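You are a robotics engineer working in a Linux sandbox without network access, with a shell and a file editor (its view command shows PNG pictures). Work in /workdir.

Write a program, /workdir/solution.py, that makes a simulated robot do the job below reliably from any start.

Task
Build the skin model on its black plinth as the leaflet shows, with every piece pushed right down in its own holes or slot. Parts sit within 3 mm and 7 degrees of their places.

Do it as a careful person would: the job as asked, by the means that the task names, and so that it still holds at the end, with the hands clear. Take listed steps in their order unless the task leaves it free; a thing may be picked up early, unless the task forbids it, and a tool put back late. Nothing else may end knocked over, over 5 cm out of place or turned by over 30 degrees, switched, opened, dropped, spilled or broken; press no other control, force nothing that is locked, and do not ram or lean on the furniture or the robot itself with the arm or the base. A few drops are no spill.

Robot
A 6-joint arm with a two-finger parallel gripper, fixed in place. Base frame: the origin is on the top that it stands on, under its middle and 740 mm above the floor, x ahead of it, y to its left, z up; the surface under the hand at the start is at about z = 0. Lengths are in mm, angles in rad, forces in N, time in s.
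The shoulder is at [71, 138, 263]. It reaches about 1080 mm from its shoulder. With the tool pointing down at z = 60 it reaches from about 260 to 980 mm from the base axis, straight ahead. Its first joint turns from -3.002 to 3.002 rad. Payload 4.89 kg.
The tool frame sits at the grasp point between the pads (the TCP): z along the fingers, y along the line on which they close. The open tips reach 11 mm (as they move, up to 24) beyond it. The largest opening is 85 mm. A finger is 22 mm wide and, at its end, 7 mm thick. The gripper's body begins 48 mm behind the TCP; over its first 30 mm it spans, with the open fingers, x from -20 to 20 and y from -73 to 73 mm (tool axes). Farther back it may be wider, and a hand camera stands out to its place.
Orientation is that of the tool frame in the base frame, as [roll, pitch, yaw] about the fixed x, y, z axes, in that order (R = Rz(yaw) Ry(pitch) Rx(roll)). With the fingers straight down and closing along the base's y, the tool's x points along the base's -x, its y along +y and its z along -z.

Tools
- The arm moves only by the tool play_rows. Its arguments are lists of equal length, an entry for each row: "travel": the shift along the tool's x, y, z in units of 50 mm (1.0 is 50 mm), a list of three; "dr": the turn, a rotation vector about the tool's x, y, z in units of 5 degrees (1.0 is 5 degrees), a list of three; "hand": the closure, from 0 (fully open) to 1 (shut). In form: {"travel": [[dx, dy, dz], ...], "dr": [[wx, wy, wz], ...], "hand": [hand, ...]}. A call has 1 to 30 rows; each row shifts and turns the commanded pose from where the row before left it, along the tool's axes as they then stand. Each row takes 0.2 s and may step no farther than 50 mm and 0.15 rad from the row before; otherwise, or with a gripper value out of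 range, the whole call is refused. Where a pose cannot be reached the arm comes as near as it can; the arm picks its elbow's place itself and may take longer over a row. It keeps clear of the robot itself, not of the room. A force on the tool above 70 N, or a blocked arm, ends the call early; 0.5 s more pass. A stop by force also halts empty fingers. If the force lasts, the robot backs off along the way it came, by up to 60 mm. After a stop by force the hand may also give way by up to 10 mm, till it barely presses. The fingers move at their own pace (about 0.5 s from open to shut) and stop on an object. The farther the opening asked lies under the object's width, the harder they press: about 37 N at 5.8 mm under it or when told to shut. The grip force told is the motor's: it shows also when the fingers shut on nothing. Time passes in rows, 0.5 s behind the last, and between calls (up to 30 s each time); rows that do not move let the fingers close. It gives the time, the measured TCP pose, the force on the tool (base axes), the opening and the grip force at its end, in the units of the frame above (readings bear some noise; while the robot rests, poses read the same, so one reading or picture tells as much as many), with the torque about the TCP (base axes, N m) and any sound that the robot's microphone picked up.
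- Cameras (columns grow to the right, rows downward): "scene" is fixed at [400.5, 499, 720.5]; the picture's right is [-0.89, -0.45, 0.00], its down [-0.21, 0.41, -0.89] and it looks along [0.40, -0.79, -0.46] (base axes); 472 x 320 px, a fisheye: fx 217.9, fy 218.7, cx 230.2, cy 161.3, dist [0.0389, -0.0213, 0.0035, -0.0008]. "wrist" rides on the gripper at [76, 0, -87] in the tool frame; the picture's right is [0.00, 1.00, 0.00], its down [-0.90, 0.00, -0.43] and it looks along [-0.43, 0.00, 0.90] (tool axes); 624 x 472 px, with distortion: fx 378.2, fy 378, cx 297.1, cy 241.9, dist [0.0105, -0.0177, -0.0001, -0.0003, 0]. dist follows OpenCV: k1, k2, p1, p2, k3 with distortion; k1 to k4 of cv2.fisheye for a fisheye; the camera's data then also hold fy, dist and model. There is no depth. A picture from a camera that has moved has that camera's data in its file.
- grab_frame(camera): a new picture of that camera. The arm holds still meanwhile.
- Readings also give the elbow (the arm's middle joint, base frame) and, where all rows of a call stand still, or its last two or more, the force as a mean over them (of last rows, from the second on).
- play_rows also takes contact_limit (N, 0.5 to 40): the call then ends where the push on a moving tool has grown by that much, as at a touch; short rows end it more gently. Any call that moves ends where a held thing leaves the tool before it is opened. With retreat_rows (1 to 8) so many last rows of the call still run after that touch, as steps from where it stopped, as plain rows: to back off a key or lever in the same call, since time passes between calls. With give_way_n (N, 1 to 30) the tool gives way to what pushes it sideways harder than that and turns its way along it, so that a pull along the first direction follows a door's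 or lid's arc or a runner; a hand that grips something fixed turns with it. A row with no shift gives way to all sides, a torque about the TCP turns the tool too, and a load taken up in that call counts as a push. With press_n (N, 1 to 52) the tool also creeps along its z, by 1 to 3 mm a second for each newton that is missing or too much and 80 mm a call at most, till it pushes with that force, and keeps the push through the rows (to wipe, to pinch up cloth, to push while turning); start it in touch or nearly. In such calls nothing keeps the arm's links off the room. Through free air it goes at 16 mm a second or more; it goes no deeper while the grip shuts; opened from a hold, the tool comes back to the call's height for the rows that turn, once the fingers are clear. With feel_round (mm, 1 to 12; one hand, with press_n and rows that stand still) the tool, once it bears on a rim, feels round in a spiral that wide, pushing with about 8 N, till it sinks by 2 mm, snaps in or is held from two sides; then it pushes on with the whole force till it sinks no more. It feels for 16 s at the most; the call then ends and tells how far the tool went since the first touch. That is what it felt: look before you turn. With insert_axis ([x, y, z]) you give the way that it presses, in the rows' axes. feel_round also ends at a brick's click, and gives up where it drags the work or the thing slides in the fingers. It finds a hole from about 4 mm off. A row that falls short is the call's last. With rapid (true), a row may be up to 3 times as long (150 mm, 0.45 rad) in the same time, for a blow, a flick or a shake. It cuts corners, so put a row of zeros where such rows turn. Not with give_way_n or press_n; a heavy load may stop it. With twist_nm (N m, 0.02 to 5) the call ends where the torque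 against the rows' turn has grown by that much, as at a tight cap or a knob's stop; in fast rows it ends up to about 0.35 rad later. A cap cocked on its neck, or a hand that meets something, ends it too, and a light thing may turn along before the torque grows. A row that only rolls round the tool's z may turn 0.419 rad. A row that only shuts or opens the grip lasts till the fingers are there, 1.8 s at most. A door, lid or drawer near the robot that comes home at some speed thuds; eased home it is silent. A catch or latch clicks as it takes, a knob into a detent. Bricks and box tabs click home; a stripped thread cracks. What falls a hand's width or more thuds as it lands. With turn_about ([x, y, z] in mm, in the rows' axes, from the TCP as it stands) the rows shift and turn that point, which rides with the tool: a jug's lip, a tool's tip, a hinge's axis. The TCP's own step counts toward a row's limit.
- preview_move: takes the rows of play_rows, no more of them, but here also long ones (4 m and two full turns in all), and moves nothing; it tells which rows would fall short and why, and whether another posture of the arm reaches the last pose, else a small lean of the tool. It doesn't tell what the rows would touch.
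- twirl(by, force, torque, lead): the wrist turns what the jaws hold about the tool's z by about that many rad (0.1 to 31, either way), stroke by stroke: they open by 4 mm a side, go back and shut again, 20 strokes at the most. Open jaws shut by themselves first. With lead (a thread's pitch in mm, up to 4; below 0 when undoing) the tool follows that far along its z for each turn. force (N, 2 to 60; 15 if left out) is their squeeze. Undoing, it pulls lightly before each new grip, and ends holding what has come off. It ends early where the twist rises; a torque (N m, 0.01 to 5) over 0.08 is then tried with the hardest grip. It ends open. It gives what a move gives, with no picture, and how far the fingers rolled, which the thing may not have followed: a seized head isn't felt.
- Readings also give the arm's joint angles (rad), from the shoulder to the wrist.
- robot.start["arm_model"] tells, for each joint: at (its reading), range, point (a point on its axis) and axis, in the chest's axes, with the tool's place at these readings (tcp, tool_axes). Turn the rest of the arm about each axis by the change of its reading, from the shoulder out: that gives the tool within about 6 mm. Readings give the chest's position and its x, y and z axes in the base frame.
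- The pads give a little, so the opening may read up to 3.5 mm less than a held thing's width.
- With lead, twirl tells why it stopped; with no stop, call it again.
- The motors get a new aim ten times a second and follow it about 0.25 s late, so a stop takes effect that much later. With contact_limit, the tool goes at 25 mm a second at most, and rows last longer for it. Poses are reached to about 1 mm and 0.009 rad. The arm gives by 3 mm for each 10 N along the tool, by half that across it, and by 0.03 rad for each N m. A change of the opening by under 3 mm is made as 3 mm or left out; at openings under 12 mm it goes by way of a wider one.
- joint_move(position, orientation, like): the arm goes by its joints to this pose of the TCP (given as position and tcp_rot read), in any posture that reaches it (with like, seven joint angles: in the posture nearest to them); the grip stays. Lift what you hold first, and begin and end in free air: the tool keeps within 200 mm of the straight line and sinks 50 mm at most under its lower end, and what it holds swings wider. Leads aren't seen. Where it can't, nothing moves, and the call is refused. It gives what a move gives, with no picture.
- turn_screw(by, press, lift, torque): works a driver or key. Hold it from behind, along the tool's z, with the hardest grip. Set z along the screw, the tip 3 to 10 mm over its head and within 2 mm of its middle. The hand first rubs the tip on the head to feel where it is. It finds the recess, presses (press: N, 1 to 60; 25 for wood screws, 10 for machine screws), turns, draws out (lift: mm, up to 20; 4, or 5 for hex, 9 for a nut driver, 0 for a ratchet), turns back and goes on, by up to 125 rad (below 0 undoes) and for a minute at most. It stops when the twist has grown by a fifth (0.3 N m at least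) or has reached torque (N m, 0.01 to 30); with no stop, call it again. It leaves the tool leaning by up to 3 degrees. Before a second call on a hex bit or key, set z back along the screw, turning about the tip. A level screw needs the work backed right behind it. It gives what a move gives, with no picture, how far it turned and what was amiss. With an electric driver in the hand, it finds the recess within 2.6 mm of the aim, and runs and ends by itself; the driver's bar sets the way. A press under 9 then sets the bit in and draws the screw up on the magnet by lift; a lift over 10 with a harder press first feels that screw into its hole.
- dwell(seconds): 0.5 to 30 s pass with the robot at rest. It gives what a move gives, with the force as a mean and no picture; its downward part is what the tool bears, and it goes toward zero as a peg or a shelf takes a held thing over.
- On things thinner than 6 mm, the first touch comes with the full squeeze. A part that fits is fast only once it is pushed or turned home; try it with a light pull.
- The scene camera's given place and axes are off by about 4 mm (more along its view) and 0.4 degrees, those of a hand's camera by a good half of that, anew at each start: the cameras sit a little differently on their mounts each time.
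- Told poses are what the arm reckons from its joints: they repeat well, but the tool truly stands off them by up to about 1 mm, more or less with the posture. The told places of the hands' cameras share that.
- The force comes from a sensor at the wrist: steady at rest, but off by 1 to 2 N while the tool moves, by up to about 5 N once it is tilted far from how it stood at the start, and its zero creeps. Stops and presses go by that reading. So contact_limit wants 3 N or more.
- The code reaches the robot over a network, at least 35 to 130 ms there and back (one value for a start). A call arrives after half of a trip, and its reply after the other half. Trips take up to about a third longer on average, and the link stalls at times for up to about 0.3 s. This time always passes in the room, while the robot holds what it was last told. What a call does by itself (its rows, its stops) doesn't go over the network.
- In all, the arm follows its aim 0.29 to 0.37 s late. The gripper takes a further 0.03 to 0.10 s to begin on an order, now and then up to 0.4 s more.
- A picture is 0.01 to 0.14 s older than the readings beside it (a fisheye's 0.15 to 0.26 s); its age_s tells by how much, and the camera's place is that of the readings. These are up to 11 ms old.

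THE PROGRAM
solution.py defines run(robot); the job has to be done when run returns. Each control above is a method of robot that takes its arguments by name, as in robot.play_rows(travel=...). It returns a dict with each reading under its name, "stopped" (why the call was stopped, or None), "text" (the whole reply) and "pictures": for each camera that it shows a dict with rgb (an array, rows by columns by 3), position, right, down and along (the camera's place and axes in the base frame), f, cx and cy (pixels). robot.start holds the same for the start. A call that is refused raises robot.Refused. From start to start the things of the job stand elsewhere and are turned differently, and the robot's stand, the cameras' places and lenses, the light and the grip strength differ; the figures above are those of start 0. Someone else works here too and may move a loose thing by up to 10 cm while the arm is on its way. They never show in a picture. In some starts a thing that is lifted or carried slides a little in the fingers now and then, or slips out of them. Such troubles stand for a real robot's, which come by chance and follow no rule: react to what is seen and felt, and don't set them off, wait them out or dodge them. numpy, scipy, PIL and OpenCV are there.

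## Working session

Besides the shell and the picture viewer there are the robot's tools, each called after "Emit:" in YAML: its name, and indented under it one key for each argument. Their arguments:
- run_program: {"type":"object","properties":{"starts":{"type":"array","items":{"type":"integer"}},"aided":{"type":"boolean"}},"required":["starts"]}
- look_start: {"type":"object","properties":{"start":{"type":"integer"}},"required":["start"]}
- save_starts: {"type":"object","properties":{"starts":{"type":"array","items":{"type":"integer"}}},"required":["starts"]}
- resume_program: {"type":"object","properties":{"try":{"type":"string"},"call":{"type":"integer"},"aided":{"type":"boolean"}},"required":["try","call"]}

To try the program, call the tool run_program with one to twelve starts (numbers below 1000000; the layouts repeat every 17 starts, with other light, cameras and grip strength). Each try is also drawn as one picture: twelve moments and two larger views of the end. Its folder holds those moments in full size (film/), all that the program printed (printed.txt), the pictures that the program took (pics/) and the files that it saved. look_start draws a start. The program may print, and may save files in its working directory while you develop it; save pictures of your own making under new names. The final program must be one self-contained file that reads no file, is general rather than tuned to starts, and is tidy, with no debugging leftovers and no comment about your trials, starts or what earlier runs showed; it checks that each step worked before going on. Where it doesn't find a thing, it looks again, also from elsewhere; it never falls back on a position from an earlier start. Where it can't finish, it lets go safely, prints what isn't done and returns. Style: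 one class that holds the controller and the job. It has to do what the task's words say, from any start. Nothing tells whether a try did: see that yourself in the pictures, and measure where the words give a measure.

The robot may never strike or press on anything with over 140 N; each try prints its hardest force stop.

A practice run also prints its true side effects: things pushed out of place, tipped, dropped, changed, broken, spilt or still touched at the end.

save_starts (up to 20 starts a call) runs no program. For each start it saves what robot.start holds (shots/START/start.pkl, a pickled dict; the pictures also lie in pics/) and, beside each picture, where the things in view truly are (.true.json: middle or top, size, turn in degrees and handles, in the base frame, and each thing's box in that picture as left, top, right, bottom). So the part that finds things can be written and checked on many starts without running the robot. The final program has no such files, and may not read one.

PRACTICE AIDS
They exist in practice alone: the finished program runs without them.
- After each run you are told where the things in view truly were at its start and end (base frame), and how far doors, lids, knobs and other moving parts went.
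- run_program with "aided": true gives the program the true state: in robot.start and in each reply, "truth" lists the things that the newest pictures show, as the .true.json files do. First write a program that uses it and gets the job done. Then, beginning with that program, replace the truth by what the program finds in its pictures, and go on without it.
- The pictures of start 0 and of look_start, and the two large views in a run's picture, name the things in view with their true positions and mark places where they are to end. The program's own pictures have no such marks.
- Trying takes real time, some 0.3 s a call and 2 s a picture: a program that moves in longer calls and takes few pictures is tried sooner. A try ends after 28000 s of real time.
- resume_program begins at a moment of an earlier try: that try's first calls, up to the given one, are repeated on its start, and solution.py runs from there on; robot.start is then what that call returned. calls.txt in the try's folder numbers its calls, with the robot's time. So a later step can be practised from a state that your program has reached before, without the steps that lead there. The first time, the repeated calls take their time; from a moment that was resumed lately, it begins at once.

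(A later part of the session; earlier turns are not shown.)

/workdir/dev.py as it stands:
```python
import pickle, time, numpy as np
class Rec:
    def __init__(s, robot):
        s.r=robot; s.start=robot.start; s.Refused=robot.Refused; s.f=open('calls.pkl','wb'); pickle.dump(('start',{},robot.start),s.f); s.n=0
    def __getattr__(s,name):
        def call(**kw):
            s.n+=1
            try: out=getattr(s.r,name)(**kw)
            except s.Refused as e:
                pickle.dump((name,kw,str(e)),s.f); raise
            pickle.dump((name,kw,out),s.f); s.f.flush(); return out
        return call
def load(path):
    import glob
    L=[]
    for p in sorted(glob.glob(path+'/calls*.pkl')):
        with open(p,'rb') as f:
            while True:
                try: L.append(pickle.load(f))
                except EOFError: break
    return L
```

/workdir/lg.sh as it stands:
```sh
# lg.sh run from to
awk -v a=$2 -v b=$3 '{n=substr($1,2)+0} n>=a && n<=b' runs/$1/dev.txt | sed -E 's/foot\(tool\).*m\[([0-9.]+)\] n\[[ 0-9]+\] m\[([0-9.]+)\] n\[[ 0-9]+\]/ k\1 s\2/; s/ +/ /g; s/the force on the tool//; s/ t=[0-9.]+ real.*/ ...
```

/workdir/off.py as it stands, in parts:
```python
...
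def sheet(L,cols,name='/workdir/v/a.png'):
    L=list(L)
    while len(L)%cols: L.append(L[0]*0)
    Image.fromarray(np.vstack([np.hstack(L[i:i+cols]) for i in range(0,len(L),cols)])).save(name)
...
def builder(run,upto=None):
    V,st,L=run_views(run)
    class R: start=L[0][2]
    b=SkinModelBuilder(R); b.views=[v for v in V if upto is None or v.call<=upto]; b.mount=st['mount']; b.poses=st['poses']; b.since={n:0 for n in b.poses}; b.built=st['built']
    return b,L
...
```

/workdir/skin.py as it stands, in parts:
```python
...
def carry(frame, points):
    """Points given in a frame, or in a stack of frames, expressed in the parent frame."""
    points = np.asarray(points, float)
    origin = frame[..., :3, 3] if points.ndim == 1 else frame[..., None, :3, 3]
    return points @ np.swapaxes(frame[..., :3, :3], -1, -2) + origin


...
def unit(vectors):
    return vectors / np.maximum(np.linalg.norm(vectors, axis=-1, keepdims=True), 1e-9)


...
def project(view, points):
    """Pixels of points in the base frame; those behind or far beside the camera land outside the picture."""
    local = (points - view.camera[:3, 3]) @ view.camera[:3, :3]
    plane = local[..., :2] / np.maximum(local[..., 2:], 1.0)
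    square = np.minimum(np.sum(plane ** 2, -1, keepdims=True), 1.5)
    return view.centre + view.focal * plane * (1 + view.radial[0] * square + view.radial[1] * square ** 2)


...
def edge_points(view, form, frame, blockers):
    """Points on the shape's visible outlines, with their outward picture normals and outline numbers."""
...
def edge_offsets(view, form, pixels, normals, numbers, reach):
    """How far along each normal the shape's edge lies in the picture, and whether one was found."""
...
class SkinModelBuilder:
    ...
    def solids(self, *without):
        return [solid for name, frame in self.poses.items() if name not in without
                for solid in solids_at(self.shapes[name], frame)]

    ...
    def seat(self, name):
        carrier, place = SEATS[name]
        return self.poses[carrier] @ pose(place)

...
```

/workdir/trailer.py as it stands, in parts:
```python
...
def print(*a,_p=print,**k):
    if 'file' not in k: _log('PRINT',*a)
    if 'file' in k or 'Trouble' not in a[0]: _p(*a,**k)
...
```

```bash
cd /workdir && cat > t26.py <<'E'
from off import *
import sys,glob
L=dev.load('runs/018_start13')
for i in [*range(107,116),*range(134,142)]:
    n,kw,o=L[i]
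    if n=='play_rows': print(i,len(kw['travel']),round(kw['hand'][0],2),o['position'],o['tcp_rot'],o['contact_force'],o['moment'],o['finger_gap'],o['gripper_force'],[l for l in o['text'].split('\n') if 'heard' in l])
    else: print(i,[(t['centre'],t['tilt']) for t in o['truth'] if 'epidermis layer' in t['name']])
print(L[114][2]['stopped'])
E
python3 t26.py; grep -h "grasp epidermis layer" runs/01[2-8]_*/dev.txt | cut -c1-110; sh lg.sh 018_start13 100 112
```

```text
107 17 0.15 [392.6, -252.6, 78.4] [3.137, 0.002, -2.489] [0.2, 0.3, 0.8] [-0.04, 0.01, 0.03] 73.0 0.0 []
108 [([394.0, -254.0, 11.0], 0)]
109 3 0.15 [392.6, -253.0, 63.3] [3.137, 0.002, -2.489] [0.0, -0.2, 0.9] [0.01, -0.02, 0.02] 73.0 0.0 []
110 2 0.15 [392.6, -253.0, 63.4] [3.137, 0.002, -2.489] [0.1, 0.0, 1.1] [-0.01, 0.0, 0.02] 73.0 0.1 []
111 2 0.15 [394.1, -253.1, 64.3] [-3.138, 0.002, -2.489] [-0.2, -0.2, 0.4] [0.01, -0.04, 0.01] 73.0 0.1 []
112 2 0.15 [394.1, -253.1, 64.2] [-3.138, 0.002, -2.489] [0.0, -0.3, 0.5] [0.01, 0.0, 0.02] 73.0 0.1 []
113 8 0.15 [392.9, -253.4, 34.8] [-3.138, 0.002, -2.489] [-0.1, -0.2, 0.8] [0.01, -0.01, 0.01] 73.0 0.1 []
114 2 1.0 [392.6, -252.7, 42.0] [3.138, 0.0, -2.489] [0.6, -0.9, 1.2] [0.01, 0.03, 0.01] 0.0 21.8 []
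115 2 0.14 [392.3, -252.3, 42.2] [3.138, 0.0, -2.489] [0.1, -0.4, -0.1] [0.05, 0.01, 0.01] 73.0 0.0 []
134 [([409.0, -274.0, 11.0], 0)]
135 3 0.15 [409.2, -272.6, 59.0] [3.141, -0.001, -2.485] [-0.2, -0.2, 0.9] [0.0, -0.04, 0.02] 71.8 0.1 []
136 2 0.15 [408.4, -273.4, 58.8] [3.141, -0.001, -2.485] [-0.1, 0.1, 0.8] [-0.04, -0.02, 0.03] 71.8 0.2 []
137 8 0.15 [408.2, -273.5, 28.2] [3.141, -0.001, -2.485] [-0.1, 0.0, 0.8] [-0.01, -0.01, 0.03] 71.8 0.1 []
138 2 1.0 [408.4, -273.8, 28.7] [3.141, -0.001, -2.485] [-0.7, -0.3, 1.2] [-0.06, -0.11, -0.03] 58.9 26.7 []
139 3 1.0 [408.0, -273.1, 46.9] [3.138, -0.001, -2.485] [-0.1, -0.4, -3.5] [0.05, 0.02, -0.03] 59.3 27.1 []
140 18 1.0 [600.4, -62.9, 137.2] [-3.142, -0.002, -0.974] [-0.3, -0.8, 0.7] [0.1, -0.05, 0.0] 0.0 21.7 []
141 2 0.0 [600.4, -62.9, 137.3] [-3.142, -0.002, -0.974] [-0.3, -1.1, 0.6] [0.14, -0.05, 0.01] 85.1 0.0 []
stopped in row 2: the force on the tool passed its limit at 74 N (the readings are from after the stop); the commanded pose is now the measured one
[121] grasp epidermis layer gap 56.0 lean 0 cost 1.7 tool [ 0.2  0.  29.4] yaw 180.0 tilt 180.0 (9s)
[124] grasp epidermis layer gap 56.0 lean 0 cost 4.1 tool [ 0.2 -0.  29.4] yaw -0.0 tilt 180.0 (9s)
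[104] grasp epidermis layer gap 55.9 lean 0 cost 2.3 tool [ 0.2 -0.  29.4] yaw -0.0 tilt 180.0 (8s)
[147] grasp epidermis layer gap 56.2 lean 0 cost 2.4 tool [ 0.2 -0.  29.4] yaw -0.0 tilt 180.0 (8s)
[111] grasp epidermis layer gap 56.0 lean 0 cost 3.3 tool [ 0.2 -0.  29.4] yaw -0.0 tilt 180.0 (11s)
[133] grasp epidermis layer gap 56.0 lean 0 cost 1.7 tool [ 0.2 -0.  23.4] yaw -0.0 tilt 180.0 (10s)
[93] grasp epidermis layer gap 55.9 lean 0 cost 2.2 tool [ 0.2  0.  29.4] yaw 180.0 tilt 180.0 (9s)
[113] grasp epidermis layer gap 56.0 lean 0 cost 2.7 tool [ 0.2 -0.  29.4] yaw -0.0 tilt 180.0 (12s)
[109] grasp epidermis layer gap 56.0 lean 0 cost 1.1 tool [ 0.2 -0.  23.4] yaw -0.0 tilt 180.0 (11s)
[95] grasp epidermis layer gap 55.9 lean 0 cost 4.2 tool [ 0.2 -0.  29.4] yaw -0.0 tilt 180.0 (8s)
[97] grasp epidermis layer gap 55.9 lean 0 cost 2.1 tool [ 0.2 -0.  29.4] yaw -0.0 tilt 180.0 (8s)
[111] grasp epidermis layer gap 56.2 lean 0 cost 2.1 tool [ 0.2 -0.  29.4] yaw -0.0 tilt 180.0 (9s)
[123] grasp epidermis layer gap 55.9 lean 0 cost 2.7 tool [ 0.2  0.  29.4] yaw 180.0 tilt 180.0 (7s)
[111] grasp epidermis layer gap 56.0 lean 0 cost 3.9 tool [ 0.2 -0.  29.4] yaw -0.0 tilt 180.0 (9s)
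[96] grasp epidermis layer gap 56.1 lean 0 cost 3.4 tool [ 0.2 -0.  29.4] yaw -0.0 tilt 180.0 (9s)
[146] grasp epidermis layer gap 56.0 lean 0 cost 3.3 tool [ 0.2 -0.  29.4] yaw -0.0 tilt 180.0 (11s)
[138] grasp epidermis layer gap 58.9 lean 0 cost 1.0 tool [ 0.2  0.  23.4] yaw 180.0 tilt 180.0 (17s)
[158] grasp epidermis layer gap 55.9 lean 0 cost 1.1 tool [ 0.2 -0.  23.4] yaw -0.0 tilt 180.0 (10s)
[113] grasp epidermis layer gap 56.0 lean 10 cost 1.2 tool [ 2.9  0.  29.2] yaw 180.0 tilt 170.0 (10s)
[111] grasp epidermis layer gap 56.2 lean 0 cost 3.7 tool [ 0.2 -0.  29.4] yaw -0.0 tilt 180.0 (13s)
[102] grasp epidermis layer gap 55.9 lean 0 cost 1.7 tool [ 0.2 -0.  29.4] yaw -0.0 tilt 180.0 (11s)
[100] grasp epidermis layer gap 55.9 lean 0 cost 2.9 tool [ 0.2 -0.  29.4] yaw -0.0 tilt 180.0 (10s)
[123] grasp epidermis layer gap 56.0 lean 0 cost 1.0 tool [ 0.2 -0.  23.4] yaw -0.0 tilt 180.0 (12s)
[110] grasp epidermis layer gap 56.0 lean 0 cost 2.4 tool [ 0.2  0.  29.4] yaw 180.0 tilt 180.0 (8s)
[101] confirm dermis layer True v32 [577.1 -29.2 68.9] yaw 124.3 tilt 0.0 d[-0.46 0.61 0.83] r[-0.09 -0.06 0.04] m[0.84 0.91] n[174 174] 
[101] confirm plinth True v32 [572.9 13.1 49.5] yaw 124.3 tilt 0.0 d[-0.61 1.17 0.38] r[-0. 0.01 0. ] m[0.98 0.93] n[240 201] 
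[101] height_over_seat dermis layer 0.8 v32 mid [ 0.2 -0.6 0.8] ERR [-0.9 -0.2 0.9] tilt 0/0
[105] confirm epidermis layer True v34 [ 393.1 -253.4 12. ] yaw 37.4 tilt 0.0 d[-0.24 0.44 0.09] r[ 0. -0.04 -0.17] m[0.88 0.79 0.87 0.92] n[171 171 111 171] 
[105] height_over_seat epidermis layer inf v34 mid [-41.3 277.6 -83. ] ERR [-0.9 0.6 1. ] tilt 0/0
[108] confirm epidermis layer True v35 [ 393.1 -253.4 11.9] yaw 37.4 tilt 0.0 d[-0.02 -0.01 -0.17] r[-0. 0. 0.03] m[0.83 0.87 0.91 0.77] n[204 111 171 171] 
[112] settle [ 0.77 0.13 -0.12] [-0.09 -0.22 -0.03] 
```

```bash
cd /workdir && rm -f v/a.png && cat >> off.py <<'E'
def crop(v,p,mm,px=300,gam=.75):
    p=np.array(p,float); c=project(v,p); k=v.focal[0]/((p-v.camera[:3,3])@v.camera[:3,2]); s=px/(mm*k)
    up=project(v,p+5*Z)-c; a=np.degrees(np.arctan2(up[0],-up[1]))
    M=cv2.getRotationMatrix2D(tuple(c.tolist()),a,s); M[:,2]+=px/2-c
    return cv2.warpAffine((255*rgb_of(v)**gam).astype(np.uint8),M,(px,px),flags=cv2.INTER_CUBIC),M
def rgb_of(v): return v.rgb if hasattr(v,'rgb') else picture(v)
def overlay(v,p,mm,form,T,blockers=(),px=300):
    im,M=crop(v,p,mm,px); P,n,k=edge_points(v,form,T,list(blockers))
    if len(P):
        uv=project(v,P); off,ok=edge_offsets(v,form,uv,n,k,2)
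        for u,o,g in zip(uv,off,ok): cv2.circle(im,tuple(np.round(M@np.r_[u,1]).astype(int).tolist()),1,(255,255,255) if g and abs(o)<1.4 else (255,0,255),-1)
    return im
E
sh lg.sh 018_start4 170 215 | grep -i "rows\|lower" | head -5; cat > t27.py <<'E'
from off import *
ims=[]
for run in ('018_start13','018_start1','018_start8','018_start11'):
    b,L=builder(run); V=b.views; T=b.seat('epidermis tab'); c=carry(T,[0,0,25.]); 
    e=b.seat('epidermis layer'); pe=carry(e,[0,-28,7.])
    vs=sorted(V[-25:] if run!='018_start8' else V[85:130],key=lambda v:-(unit(v.camera[:3,3]-pe)@-e[:3,1]))
    vs=[v for v in vs if np.all(np.abs(project(v,pe)-v.centre)<0.8*v.centre)]
    ims.append(crop(vs[0],pe,120)[0])
    vs=[v for v in (V[-4:] if run!='018_start8' else V[85:130]) if np.all(np.abs(project(v,c)-v.centre)<0.9*v.centre)]
    ims+=[overlay(v,c,90,b.shapes['epidermis tab'],T,b.solids('epidermis tab')) for v in (vs*3)[:3]]
    del b,L,V
sheet(ims,4)
E
python3 t27.py
```

```text
[172] lower left 0.2 F [-0.5 0. 0.3] 
[181] rows {'contact_limit': 3.5} z 30.6 F [-0.4, -0.4, 0.6] gap 54.0 | row 4:  changed by [-0.1 0. -7.4]
[181] lower left 5.2 F [-0.4 -0.4 0.6] 
[192] lower left -1.0 F [-2. 0.4 -2.4] 
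[200] rows {'contact_limit': 6.0} z 77.4 F [0.3, 0.2, 0.1] gap 54.0 | row 5:  changed by [ 0.4 0.2 -16.4]
```

View /workdir/v/a.png

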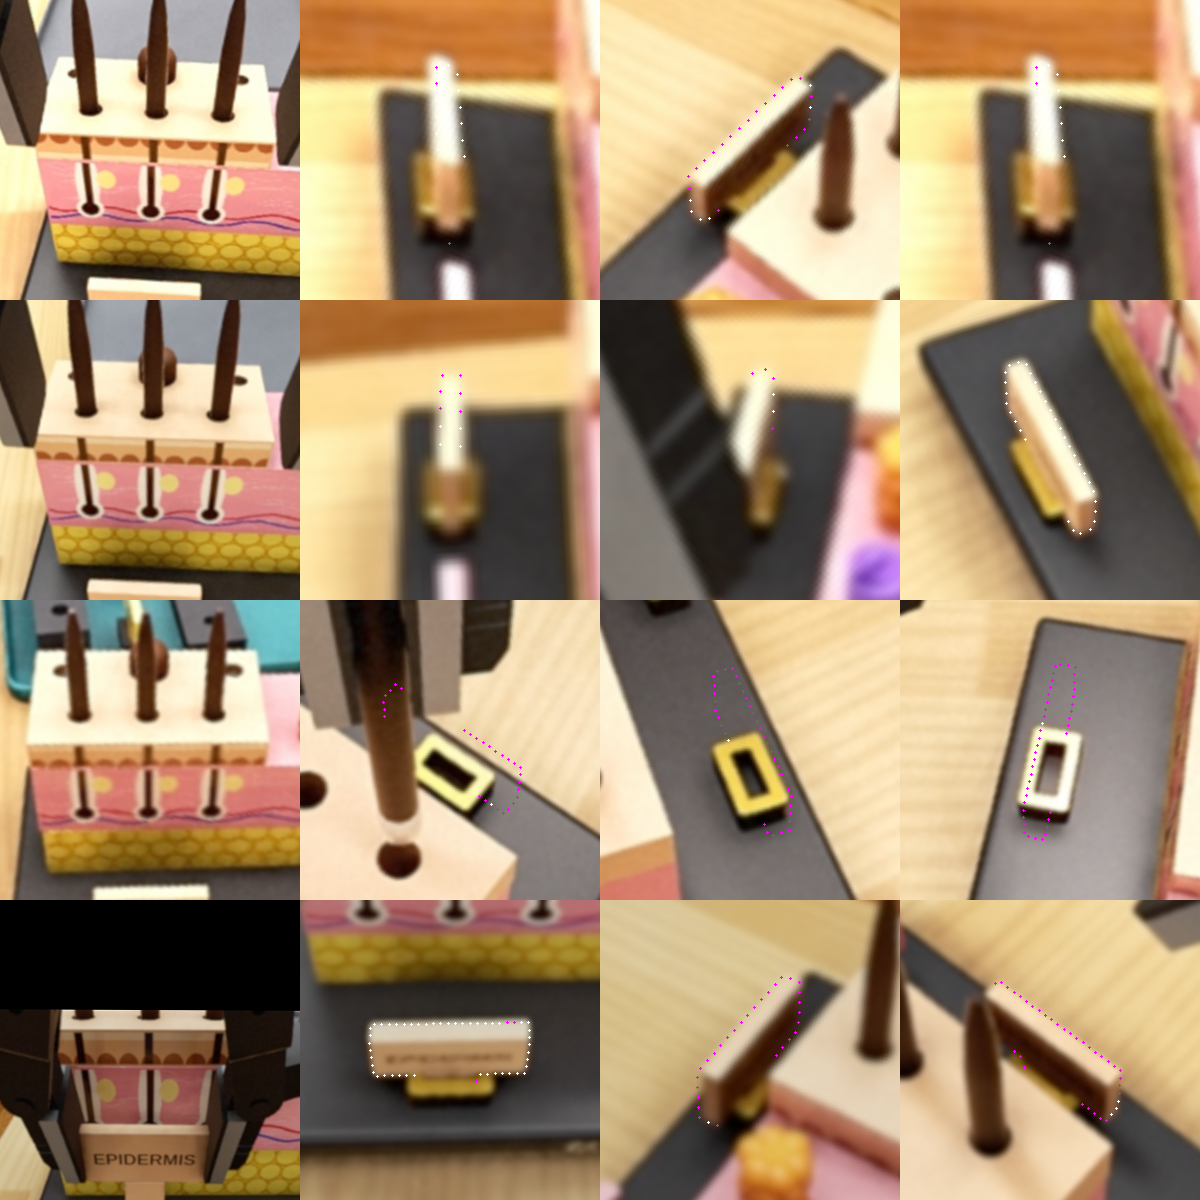

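```bash
cd /workdir && grep "plinth" runs/018_start8/dev.txt | head -14 | sed -E 's/ +/ /g' | cut -c1-120; sh lg.sh 018_start8 405 480 150 | grep -v settle | head -24; cat > t28.py <<'E'
from off import *
import glob,re
for run in sorted(glob.glob('runs/018_*')):
    L=dev.load(run); out=[]
    for l in open(run+'/dev.txt'):
        m=re.match(r'\[(\d+)\] grasp (\w+) (\w*)',l)
        if m:
            i=int(m.group(1))
            if 'press_n' in L[i+1][1]: continue
            out.append(f"{m.group(2)[:3]}{'T' if m.group(3)=='tab' else ''}:{L[i-2][2]['contact_force'][2]-L[i+1][2]['contact_force'][2]:.1f}")
    print(run[-7:],' '.join(out)); del L
E
python3 t28.py
```

```text
[9] search plinth True [529.3 73. 49.5] yaw -54.0 tilt 0.0 best 0.80 
[35] confirm plinth True v16 [531.1 71.9 48.9] yaw -53.9 tilt 0.0 d[ 0.27 -0.91 -0.34] r[-0.01 -0.01 -0.09] m[0.97 0.83]
[52] confirm plinth True v20 [530.9 71.6 49.4] yaw -54.0 tilt 0.0 d[ 0.19 -0.28 0.52] r[-0. 0. -0.1] m[1.] n[54] 
[62] confirm plinth True v21 [530.3 70.5 49.4] yaw -53.5 tilt 0.0 d[ 0.52 -1.16 0.02] r[-0. 0. 0.48] m[1.] n[54] 
[75] confirm plinth True v23 [530.5 71.7 49.1] yaw -53.1 tilt 0.0 d[-0.6 1.37 -0.37] r[ 0. -0. 0.07] m[1. 0.97] n[223 16
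[88] confirm plinth True v27 [530.4 71.2 49.3] yaw -53.2 tilt 0.0 d[ 0.36 -0.34 0.21] r[ 0. -0. -0.17] m[0.98] n[62] 
[100] confirm plinth True v29 [530.4 71.3 49.2] yaw -53.2 tilt 0.0 d[ 0.37 0.67 -0.06] r[ 0.01 0. -0.14] m[0.98 0.95] n[
[113] confirm plinth True v33 [530.6 71.4 49.2] yaw -53.1 tilt 0.0 d[ 0.02 0.14 -0.02] r[ 0. -0.01 0.02] m[0.94] n[171] 
[126] confirm plinth True v35 [530.4 71.8 49.1] yaw -53.1 tilt 0.0 d[-0.96 1.47 -0.09] r[ 0. 0.01 -0.13] m[0.92 0.99] n[
[175] confirm plinth False v48 [530.4 71.8 49.1] yaw -53.1 tilt 0.0 d[0. 0. 0.] r[-0. 0. 0.] m[0.42 0.35] n[212 225] 
[181] search plinth True [544.4 52.8 49.3] yaw -53.7 tilt 0.0 best 0.91 
[185] confirm plinth True v53 [544.5 52.5 49.2] yaw -53.7 tilt 0.0 d[ 0.28 -0.05 -0.07] r[ 0. -0.01 -0.03] m[0.98 0.99] 
[409] confirm plinth True v105 [544.1 52.4 49.4] yaw -53.7 tilt 0.0 d[-0.22 -0.4 0.15] r[-0.01 -0. -0.01] m[0.86] n[243]
[405] lower left -0.2 F [-0.3 -1.6 0.2] 
[406] grasp epidermis tab gap 46.0 lean 10 cost 3.0 tool [-0. -7.2 39.2] yaw -90.0 tilt 170.0 (9s)
[409] check_hold epidermis tab ERR [ 0.2 -0.1 0.7] tilt 0/0 -> ERR [ 0.2 -0.1 0.7] tilt 0/0 v105 gap 46.0 k0.87 s0.88 slid [ 0. 0.3 -0.7] -2.3 
[409] confirm plinth True v105 [544.1 52.4 49.4] yaw -53.7 tilt 0.0 d[-0.22 -0.4 0.15] r[-0.01 -0. -0.01] m[0.86] n[243] 
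[413] rows {'contact_limit': 6.0} z 67.4 F [-0.9, -0.6, 0.7] gap 46.0 | row 4:  changed by [ 0.5 -0.4 -7.7]
[413] lower left 12.3 F [-0.9 -0.6 0.7] 
[414] rows {'press_n': 12, 'feel_round': 4} z 57.1 F [0.0, -0.8, 0.3] gap 46.0 | row 5: it sank and bears again, or is h [ -2.6 -2.6 -10.3]
[416] rows {'press_n': 20} z 56.9 F [-3.9, 1.1, 20.6] gap 46.0 | [ 0.3 0. -0.2]
[419] release epidermis tab d[ 1.02 -2.75 0.82] r[ 0.57 -0.48 1.15] (4s)
[423] confirm epidermis tab False v107 [459.8 86.3 36.7] yaw -52.6 tilt 0.7 d[0. 0. 0.] r[0. 0. 0.] m[0.83 0.05] n[59 58] 
[430] search epidermis tab True [627.3 220.9 23.4] yaw 43.1 tilt 1.4 best 0.72 
[434] confirm epidermis tab False v112 [627.3 220.9 23.4] yaw 43.1 tilt 1.4 d[ 0. 0. -0.] r[ 0. -0. 0.] m[0.71 0.22] n[58 68] 
[441] search epidermis tab False best 0.62 
[447] search epidermis tab False best 0.56 
[453] search epidermis tab False best 0.27 
[459] search epidermis tab False best 0.44 
[466] search epidermis tab False best 0.37 
[472] search epidermis tab False best 1.00 
[478] search epidermis tab False best 0.15 
[478] PRINT Trouble: the epidermis tab is nowhere to be seen.
_start1 fat:3.6 der:3.0 epi:0.1 art:0.6 vei:0.7 mol:0.2 mol:-0.2 oil:0.1 oil:0.3 ner:0.4 swe:0.9 fir:1.6 sec:-0.1 thi:0.0 epiT:0.9 derT:1.0 fatT:1.9
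start11 fat:3.5 der:2.6 epi:1.7 art:0.3 vei:1.3 vei:0.8 mol:0.6 oil:1.0 ner:0.6 swe:-0.1 fir:0.9 sec:0.4 thi:0.5 epiT:0.6 derT:0.6 fatT:1.2
start12 fat:3.7 der:3.3 epi:1.5 art:0.7 vei:0.9 mol:0.5 oil:0.7 ner:0.9 swe:0.4 fir:0.6 sec:0.6 thi:0.9 epiT:0.4 derT:0.4 fatT:0.8
start13 fat:3.0 der:3.7 epi:4.3 epi:1.7 art:1.2 vei:1.2 mol:0.8 oil:0.3 ner:0.4 swe:1.1 fir:0.9 sec:0.5 thi:1.7 epiT:0.8 epiT:1.0 derT:0.4 fatT:0.9
start14 fat:2.6 der:3.1 epi:1.7 art:0.6 vei:0.3 mol:0.1 oil:0.5 ner:0.7 swe:0.9 fir:0.1 sec:0.0 thi:0.4 epiT:0.8
start15 fat:2.8 der:2.9 epi:1.1 art:3.0 art:0.7 vei:0.6
start16 fat:3.9 der:4.0 epi:1.4 art:0.9 vei:0.3 mol:1.4 oil:1.4 ner:0.9 swe:1.2 fir:1.2 sec:-0.3 thi:0.5 epiT:1.5 derT:0.5 fatT:-0.6
_start4 fat:3.2 der:3.2 epi:1.4 art:0.4 vei:0.2 vei:0.2 mol:0.8 oil:0.1 ner:0.9 swe:0.2 fir:0.3 sec:0.7 thi:0.6 epiT:0.9 derT:0.6 fatT:0.6
_start6 fat:3.4 der:2.1 epi:1.0 art:0.1 vei:1.5 vei:0.6 mol:-0.1 oil:0.2 oil:0.3 ner:0.6 swe:1.5 fir:0.6 sec:0.5 thi:0.4 epiT:-0.2 derT:-0.5 fatT:0.3
_start8 fat:3.2 der:3.8 epi:1.1 art:0.1 vei:1.5 mol:0.6 oil:0.0 ner:-0.3 swe:-0.2 fir:1.2 sec:-0.4 thi:1.0 epiT:-0.2
```

```bash
cd /workdir && sh lg.sh 018_start8 130 176 150 | grep -v "settle\|height_over" ; python3 - <<'E'
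import dev
L=dev.load('runs/018_start8'); p=None
for i,(n,kw,o) in enumerate(L[:190]):
    if n=='grab_frame':
        for t in o['truth']:
            if 'plinth' in t['name'] and t['centre']!=p: p=t['centre']; print(i,p,end='; ')
E
```

```text
[130] confirm artery True v37 [875.2 303.7 14.5] yaw 166.8 tilt 0.0 d[-0.35 0.26 -0.67] r[-0. 0. 0.3] m[0.95 0.96 0.96 0.96] n[59 77 28 39] 
[133] confirm artery True v38 [875.1 303.5 14.3] yaw 166.8 tilt 0.0 d[ 0.04 0.2 -0.24] r[-0. -0. 0.04] m[0.96 0.96 0.97 0.96] n[99 77 58 28] 
[135] lower left 0.1 F [-0.4 -0.1 0.7] 
[136] grasp artery gap 54.0 lean 10 cost 1.4 tool [ 2.4 -0. 35.1] yaw -0.0 tilt 170.0 (8s)
[139] check_hold artery ERR [-0.2 -0.7 -0.6] tilt 0/0 -> ERR [-0.2 -0.7 -0.6] tilt 0/0 v39 gap 54.0 k0.92 s0.94 slid [ 2. -0.3 -3.2] -0.5 
[139] confirm fat layer True v39 [546.6 83.8 33.4] yaw -53.0 tilt 0.0 d[ 0.36 0.14 -0.77] r[-0. -0.01 0.04] m[0.99] n[109] 
[141] rows {'contact_limit': 6.0} z 82.2 F [0.2, 0.3, 1.3] gap 54.0 | row 4:  changed by [ 0. 0.5 -6.6]
[141] lower left 12.5 F [0.2 0.3 1.3] 
[142] rows {'press_n': 12, 'feel_round': 4} z 71.1 F [-0.1, -0.8, 2.3] gap 54.0 | row 5: it sank and bears again, or is h [ -1. -1.5 -11.1]
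[144] rows {'press_n': 20} z 71.1 F [-4.6, 1.1, 16.3] gap 54.0 | [ 0.2 -0.1 -0.8]
[147] release artery d[ 0.73 -1.3 -0.6 ] r[-0.09 0.4 0.12] 
[151] confirm artery True v41 [591.4 22.7 50.3] yaw -53.2 tilt 0.0 d[0.04 0.37 0.25] r[ 0.09 -0.4 -0.31] m[0.95 1. ] n[76 54] 
[151] confirm fat layer True v41 [546.5 83.1 33.3] yaw -53.4 tilt 0.0 d[ 0.5 -0.49 -0.11] r[ 0. 0. -0.4] m[0.98 0.94] n[63 63] 
[155] confirm vein True v43 [725.1 372.8 16.8] yaw 141.7 tilt 7.1 d[ 0.71 0.36 -0.3 ] r[ 0.47 -1.49 -0.07] m[0.64 0.64 0.46 0.92] n[76 78 87 36] 
[158] confirm vein True v44 [724.9 372.9 16.9] yaw 141.6 tilt 7.7 d[0.72 0.13 0.08] r[ 0.05 -2.07 0.13] m[0.64 0.63 0.62 0.47] n[92 76 78 88] 
[160] lower left -0.2 F [ 0. -0.8 0.1] 
[161] grasp vein gap 54.0 lean 8 cost 1.1 tool [ 0. 0. 35.4] yaw -0.0 tilt 180.0 (11s)
[164] check_hold vein ERR [-0.5 -0.2 2.5] tilt 0/2 -> ERR [-0.9 0.3 2. ] tilt 11/2 v45 gap 54.0 k0.4 s0.91 slid [-2.2 -0. 0.2] -11.5 
[164] confirm fat layer True v45 [546. 83.4 33.5] yaw -53.3 tilt 0.0 d[-0.48 -0.17 0.25] r[-0. -0. 0.09] m[0.99] n[46] 
[166] rows {'contact_limit': 6.0} z 85.2 F [0.0, 0.3, 1.9] gap 54.0 | row 3:  changed by [ 0.1 0.2 -2.5]
[166] lower left 15.5 F [0. 0.3 1.9] 
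[167] rows {'press_n': 12, 'feel_round': 4} z 79.2 F [-0.2, -0.5, 1.8] gap 54.0 | row 5: it sank and bears again, or is h [ 0.6 0.1 -6. ]
[171] check_hold vein ERR [-1.8 1.1 3.1] tilt 0/4 -> ERR [-1.8 1.1 3.1] tilt 0/4 v46 gap 54.0 k0.46 s0.48 slid [-3. 0. 2.7] -1.8 
[171] confirm fat layer False v46 [546. 83.4 33.5] yaw -53.3 tilt 0.0 d[0. 0. 0.] r[ 0. 0. -0.] m[0.25] n[50] 
[175] confirm plinth False v48 [530.4 71.8 49.1] yaw -53.1 tilt 0.0 d[0. 0. 0.] r[-0. 0. 0.] m[0.42 0.35] n[212 225] 
3 [531.0, 72.0, 50.0]; 62 [530.0, 72.0, 50.0]; 171 [544.0, 53.0, 50.0]; 
```

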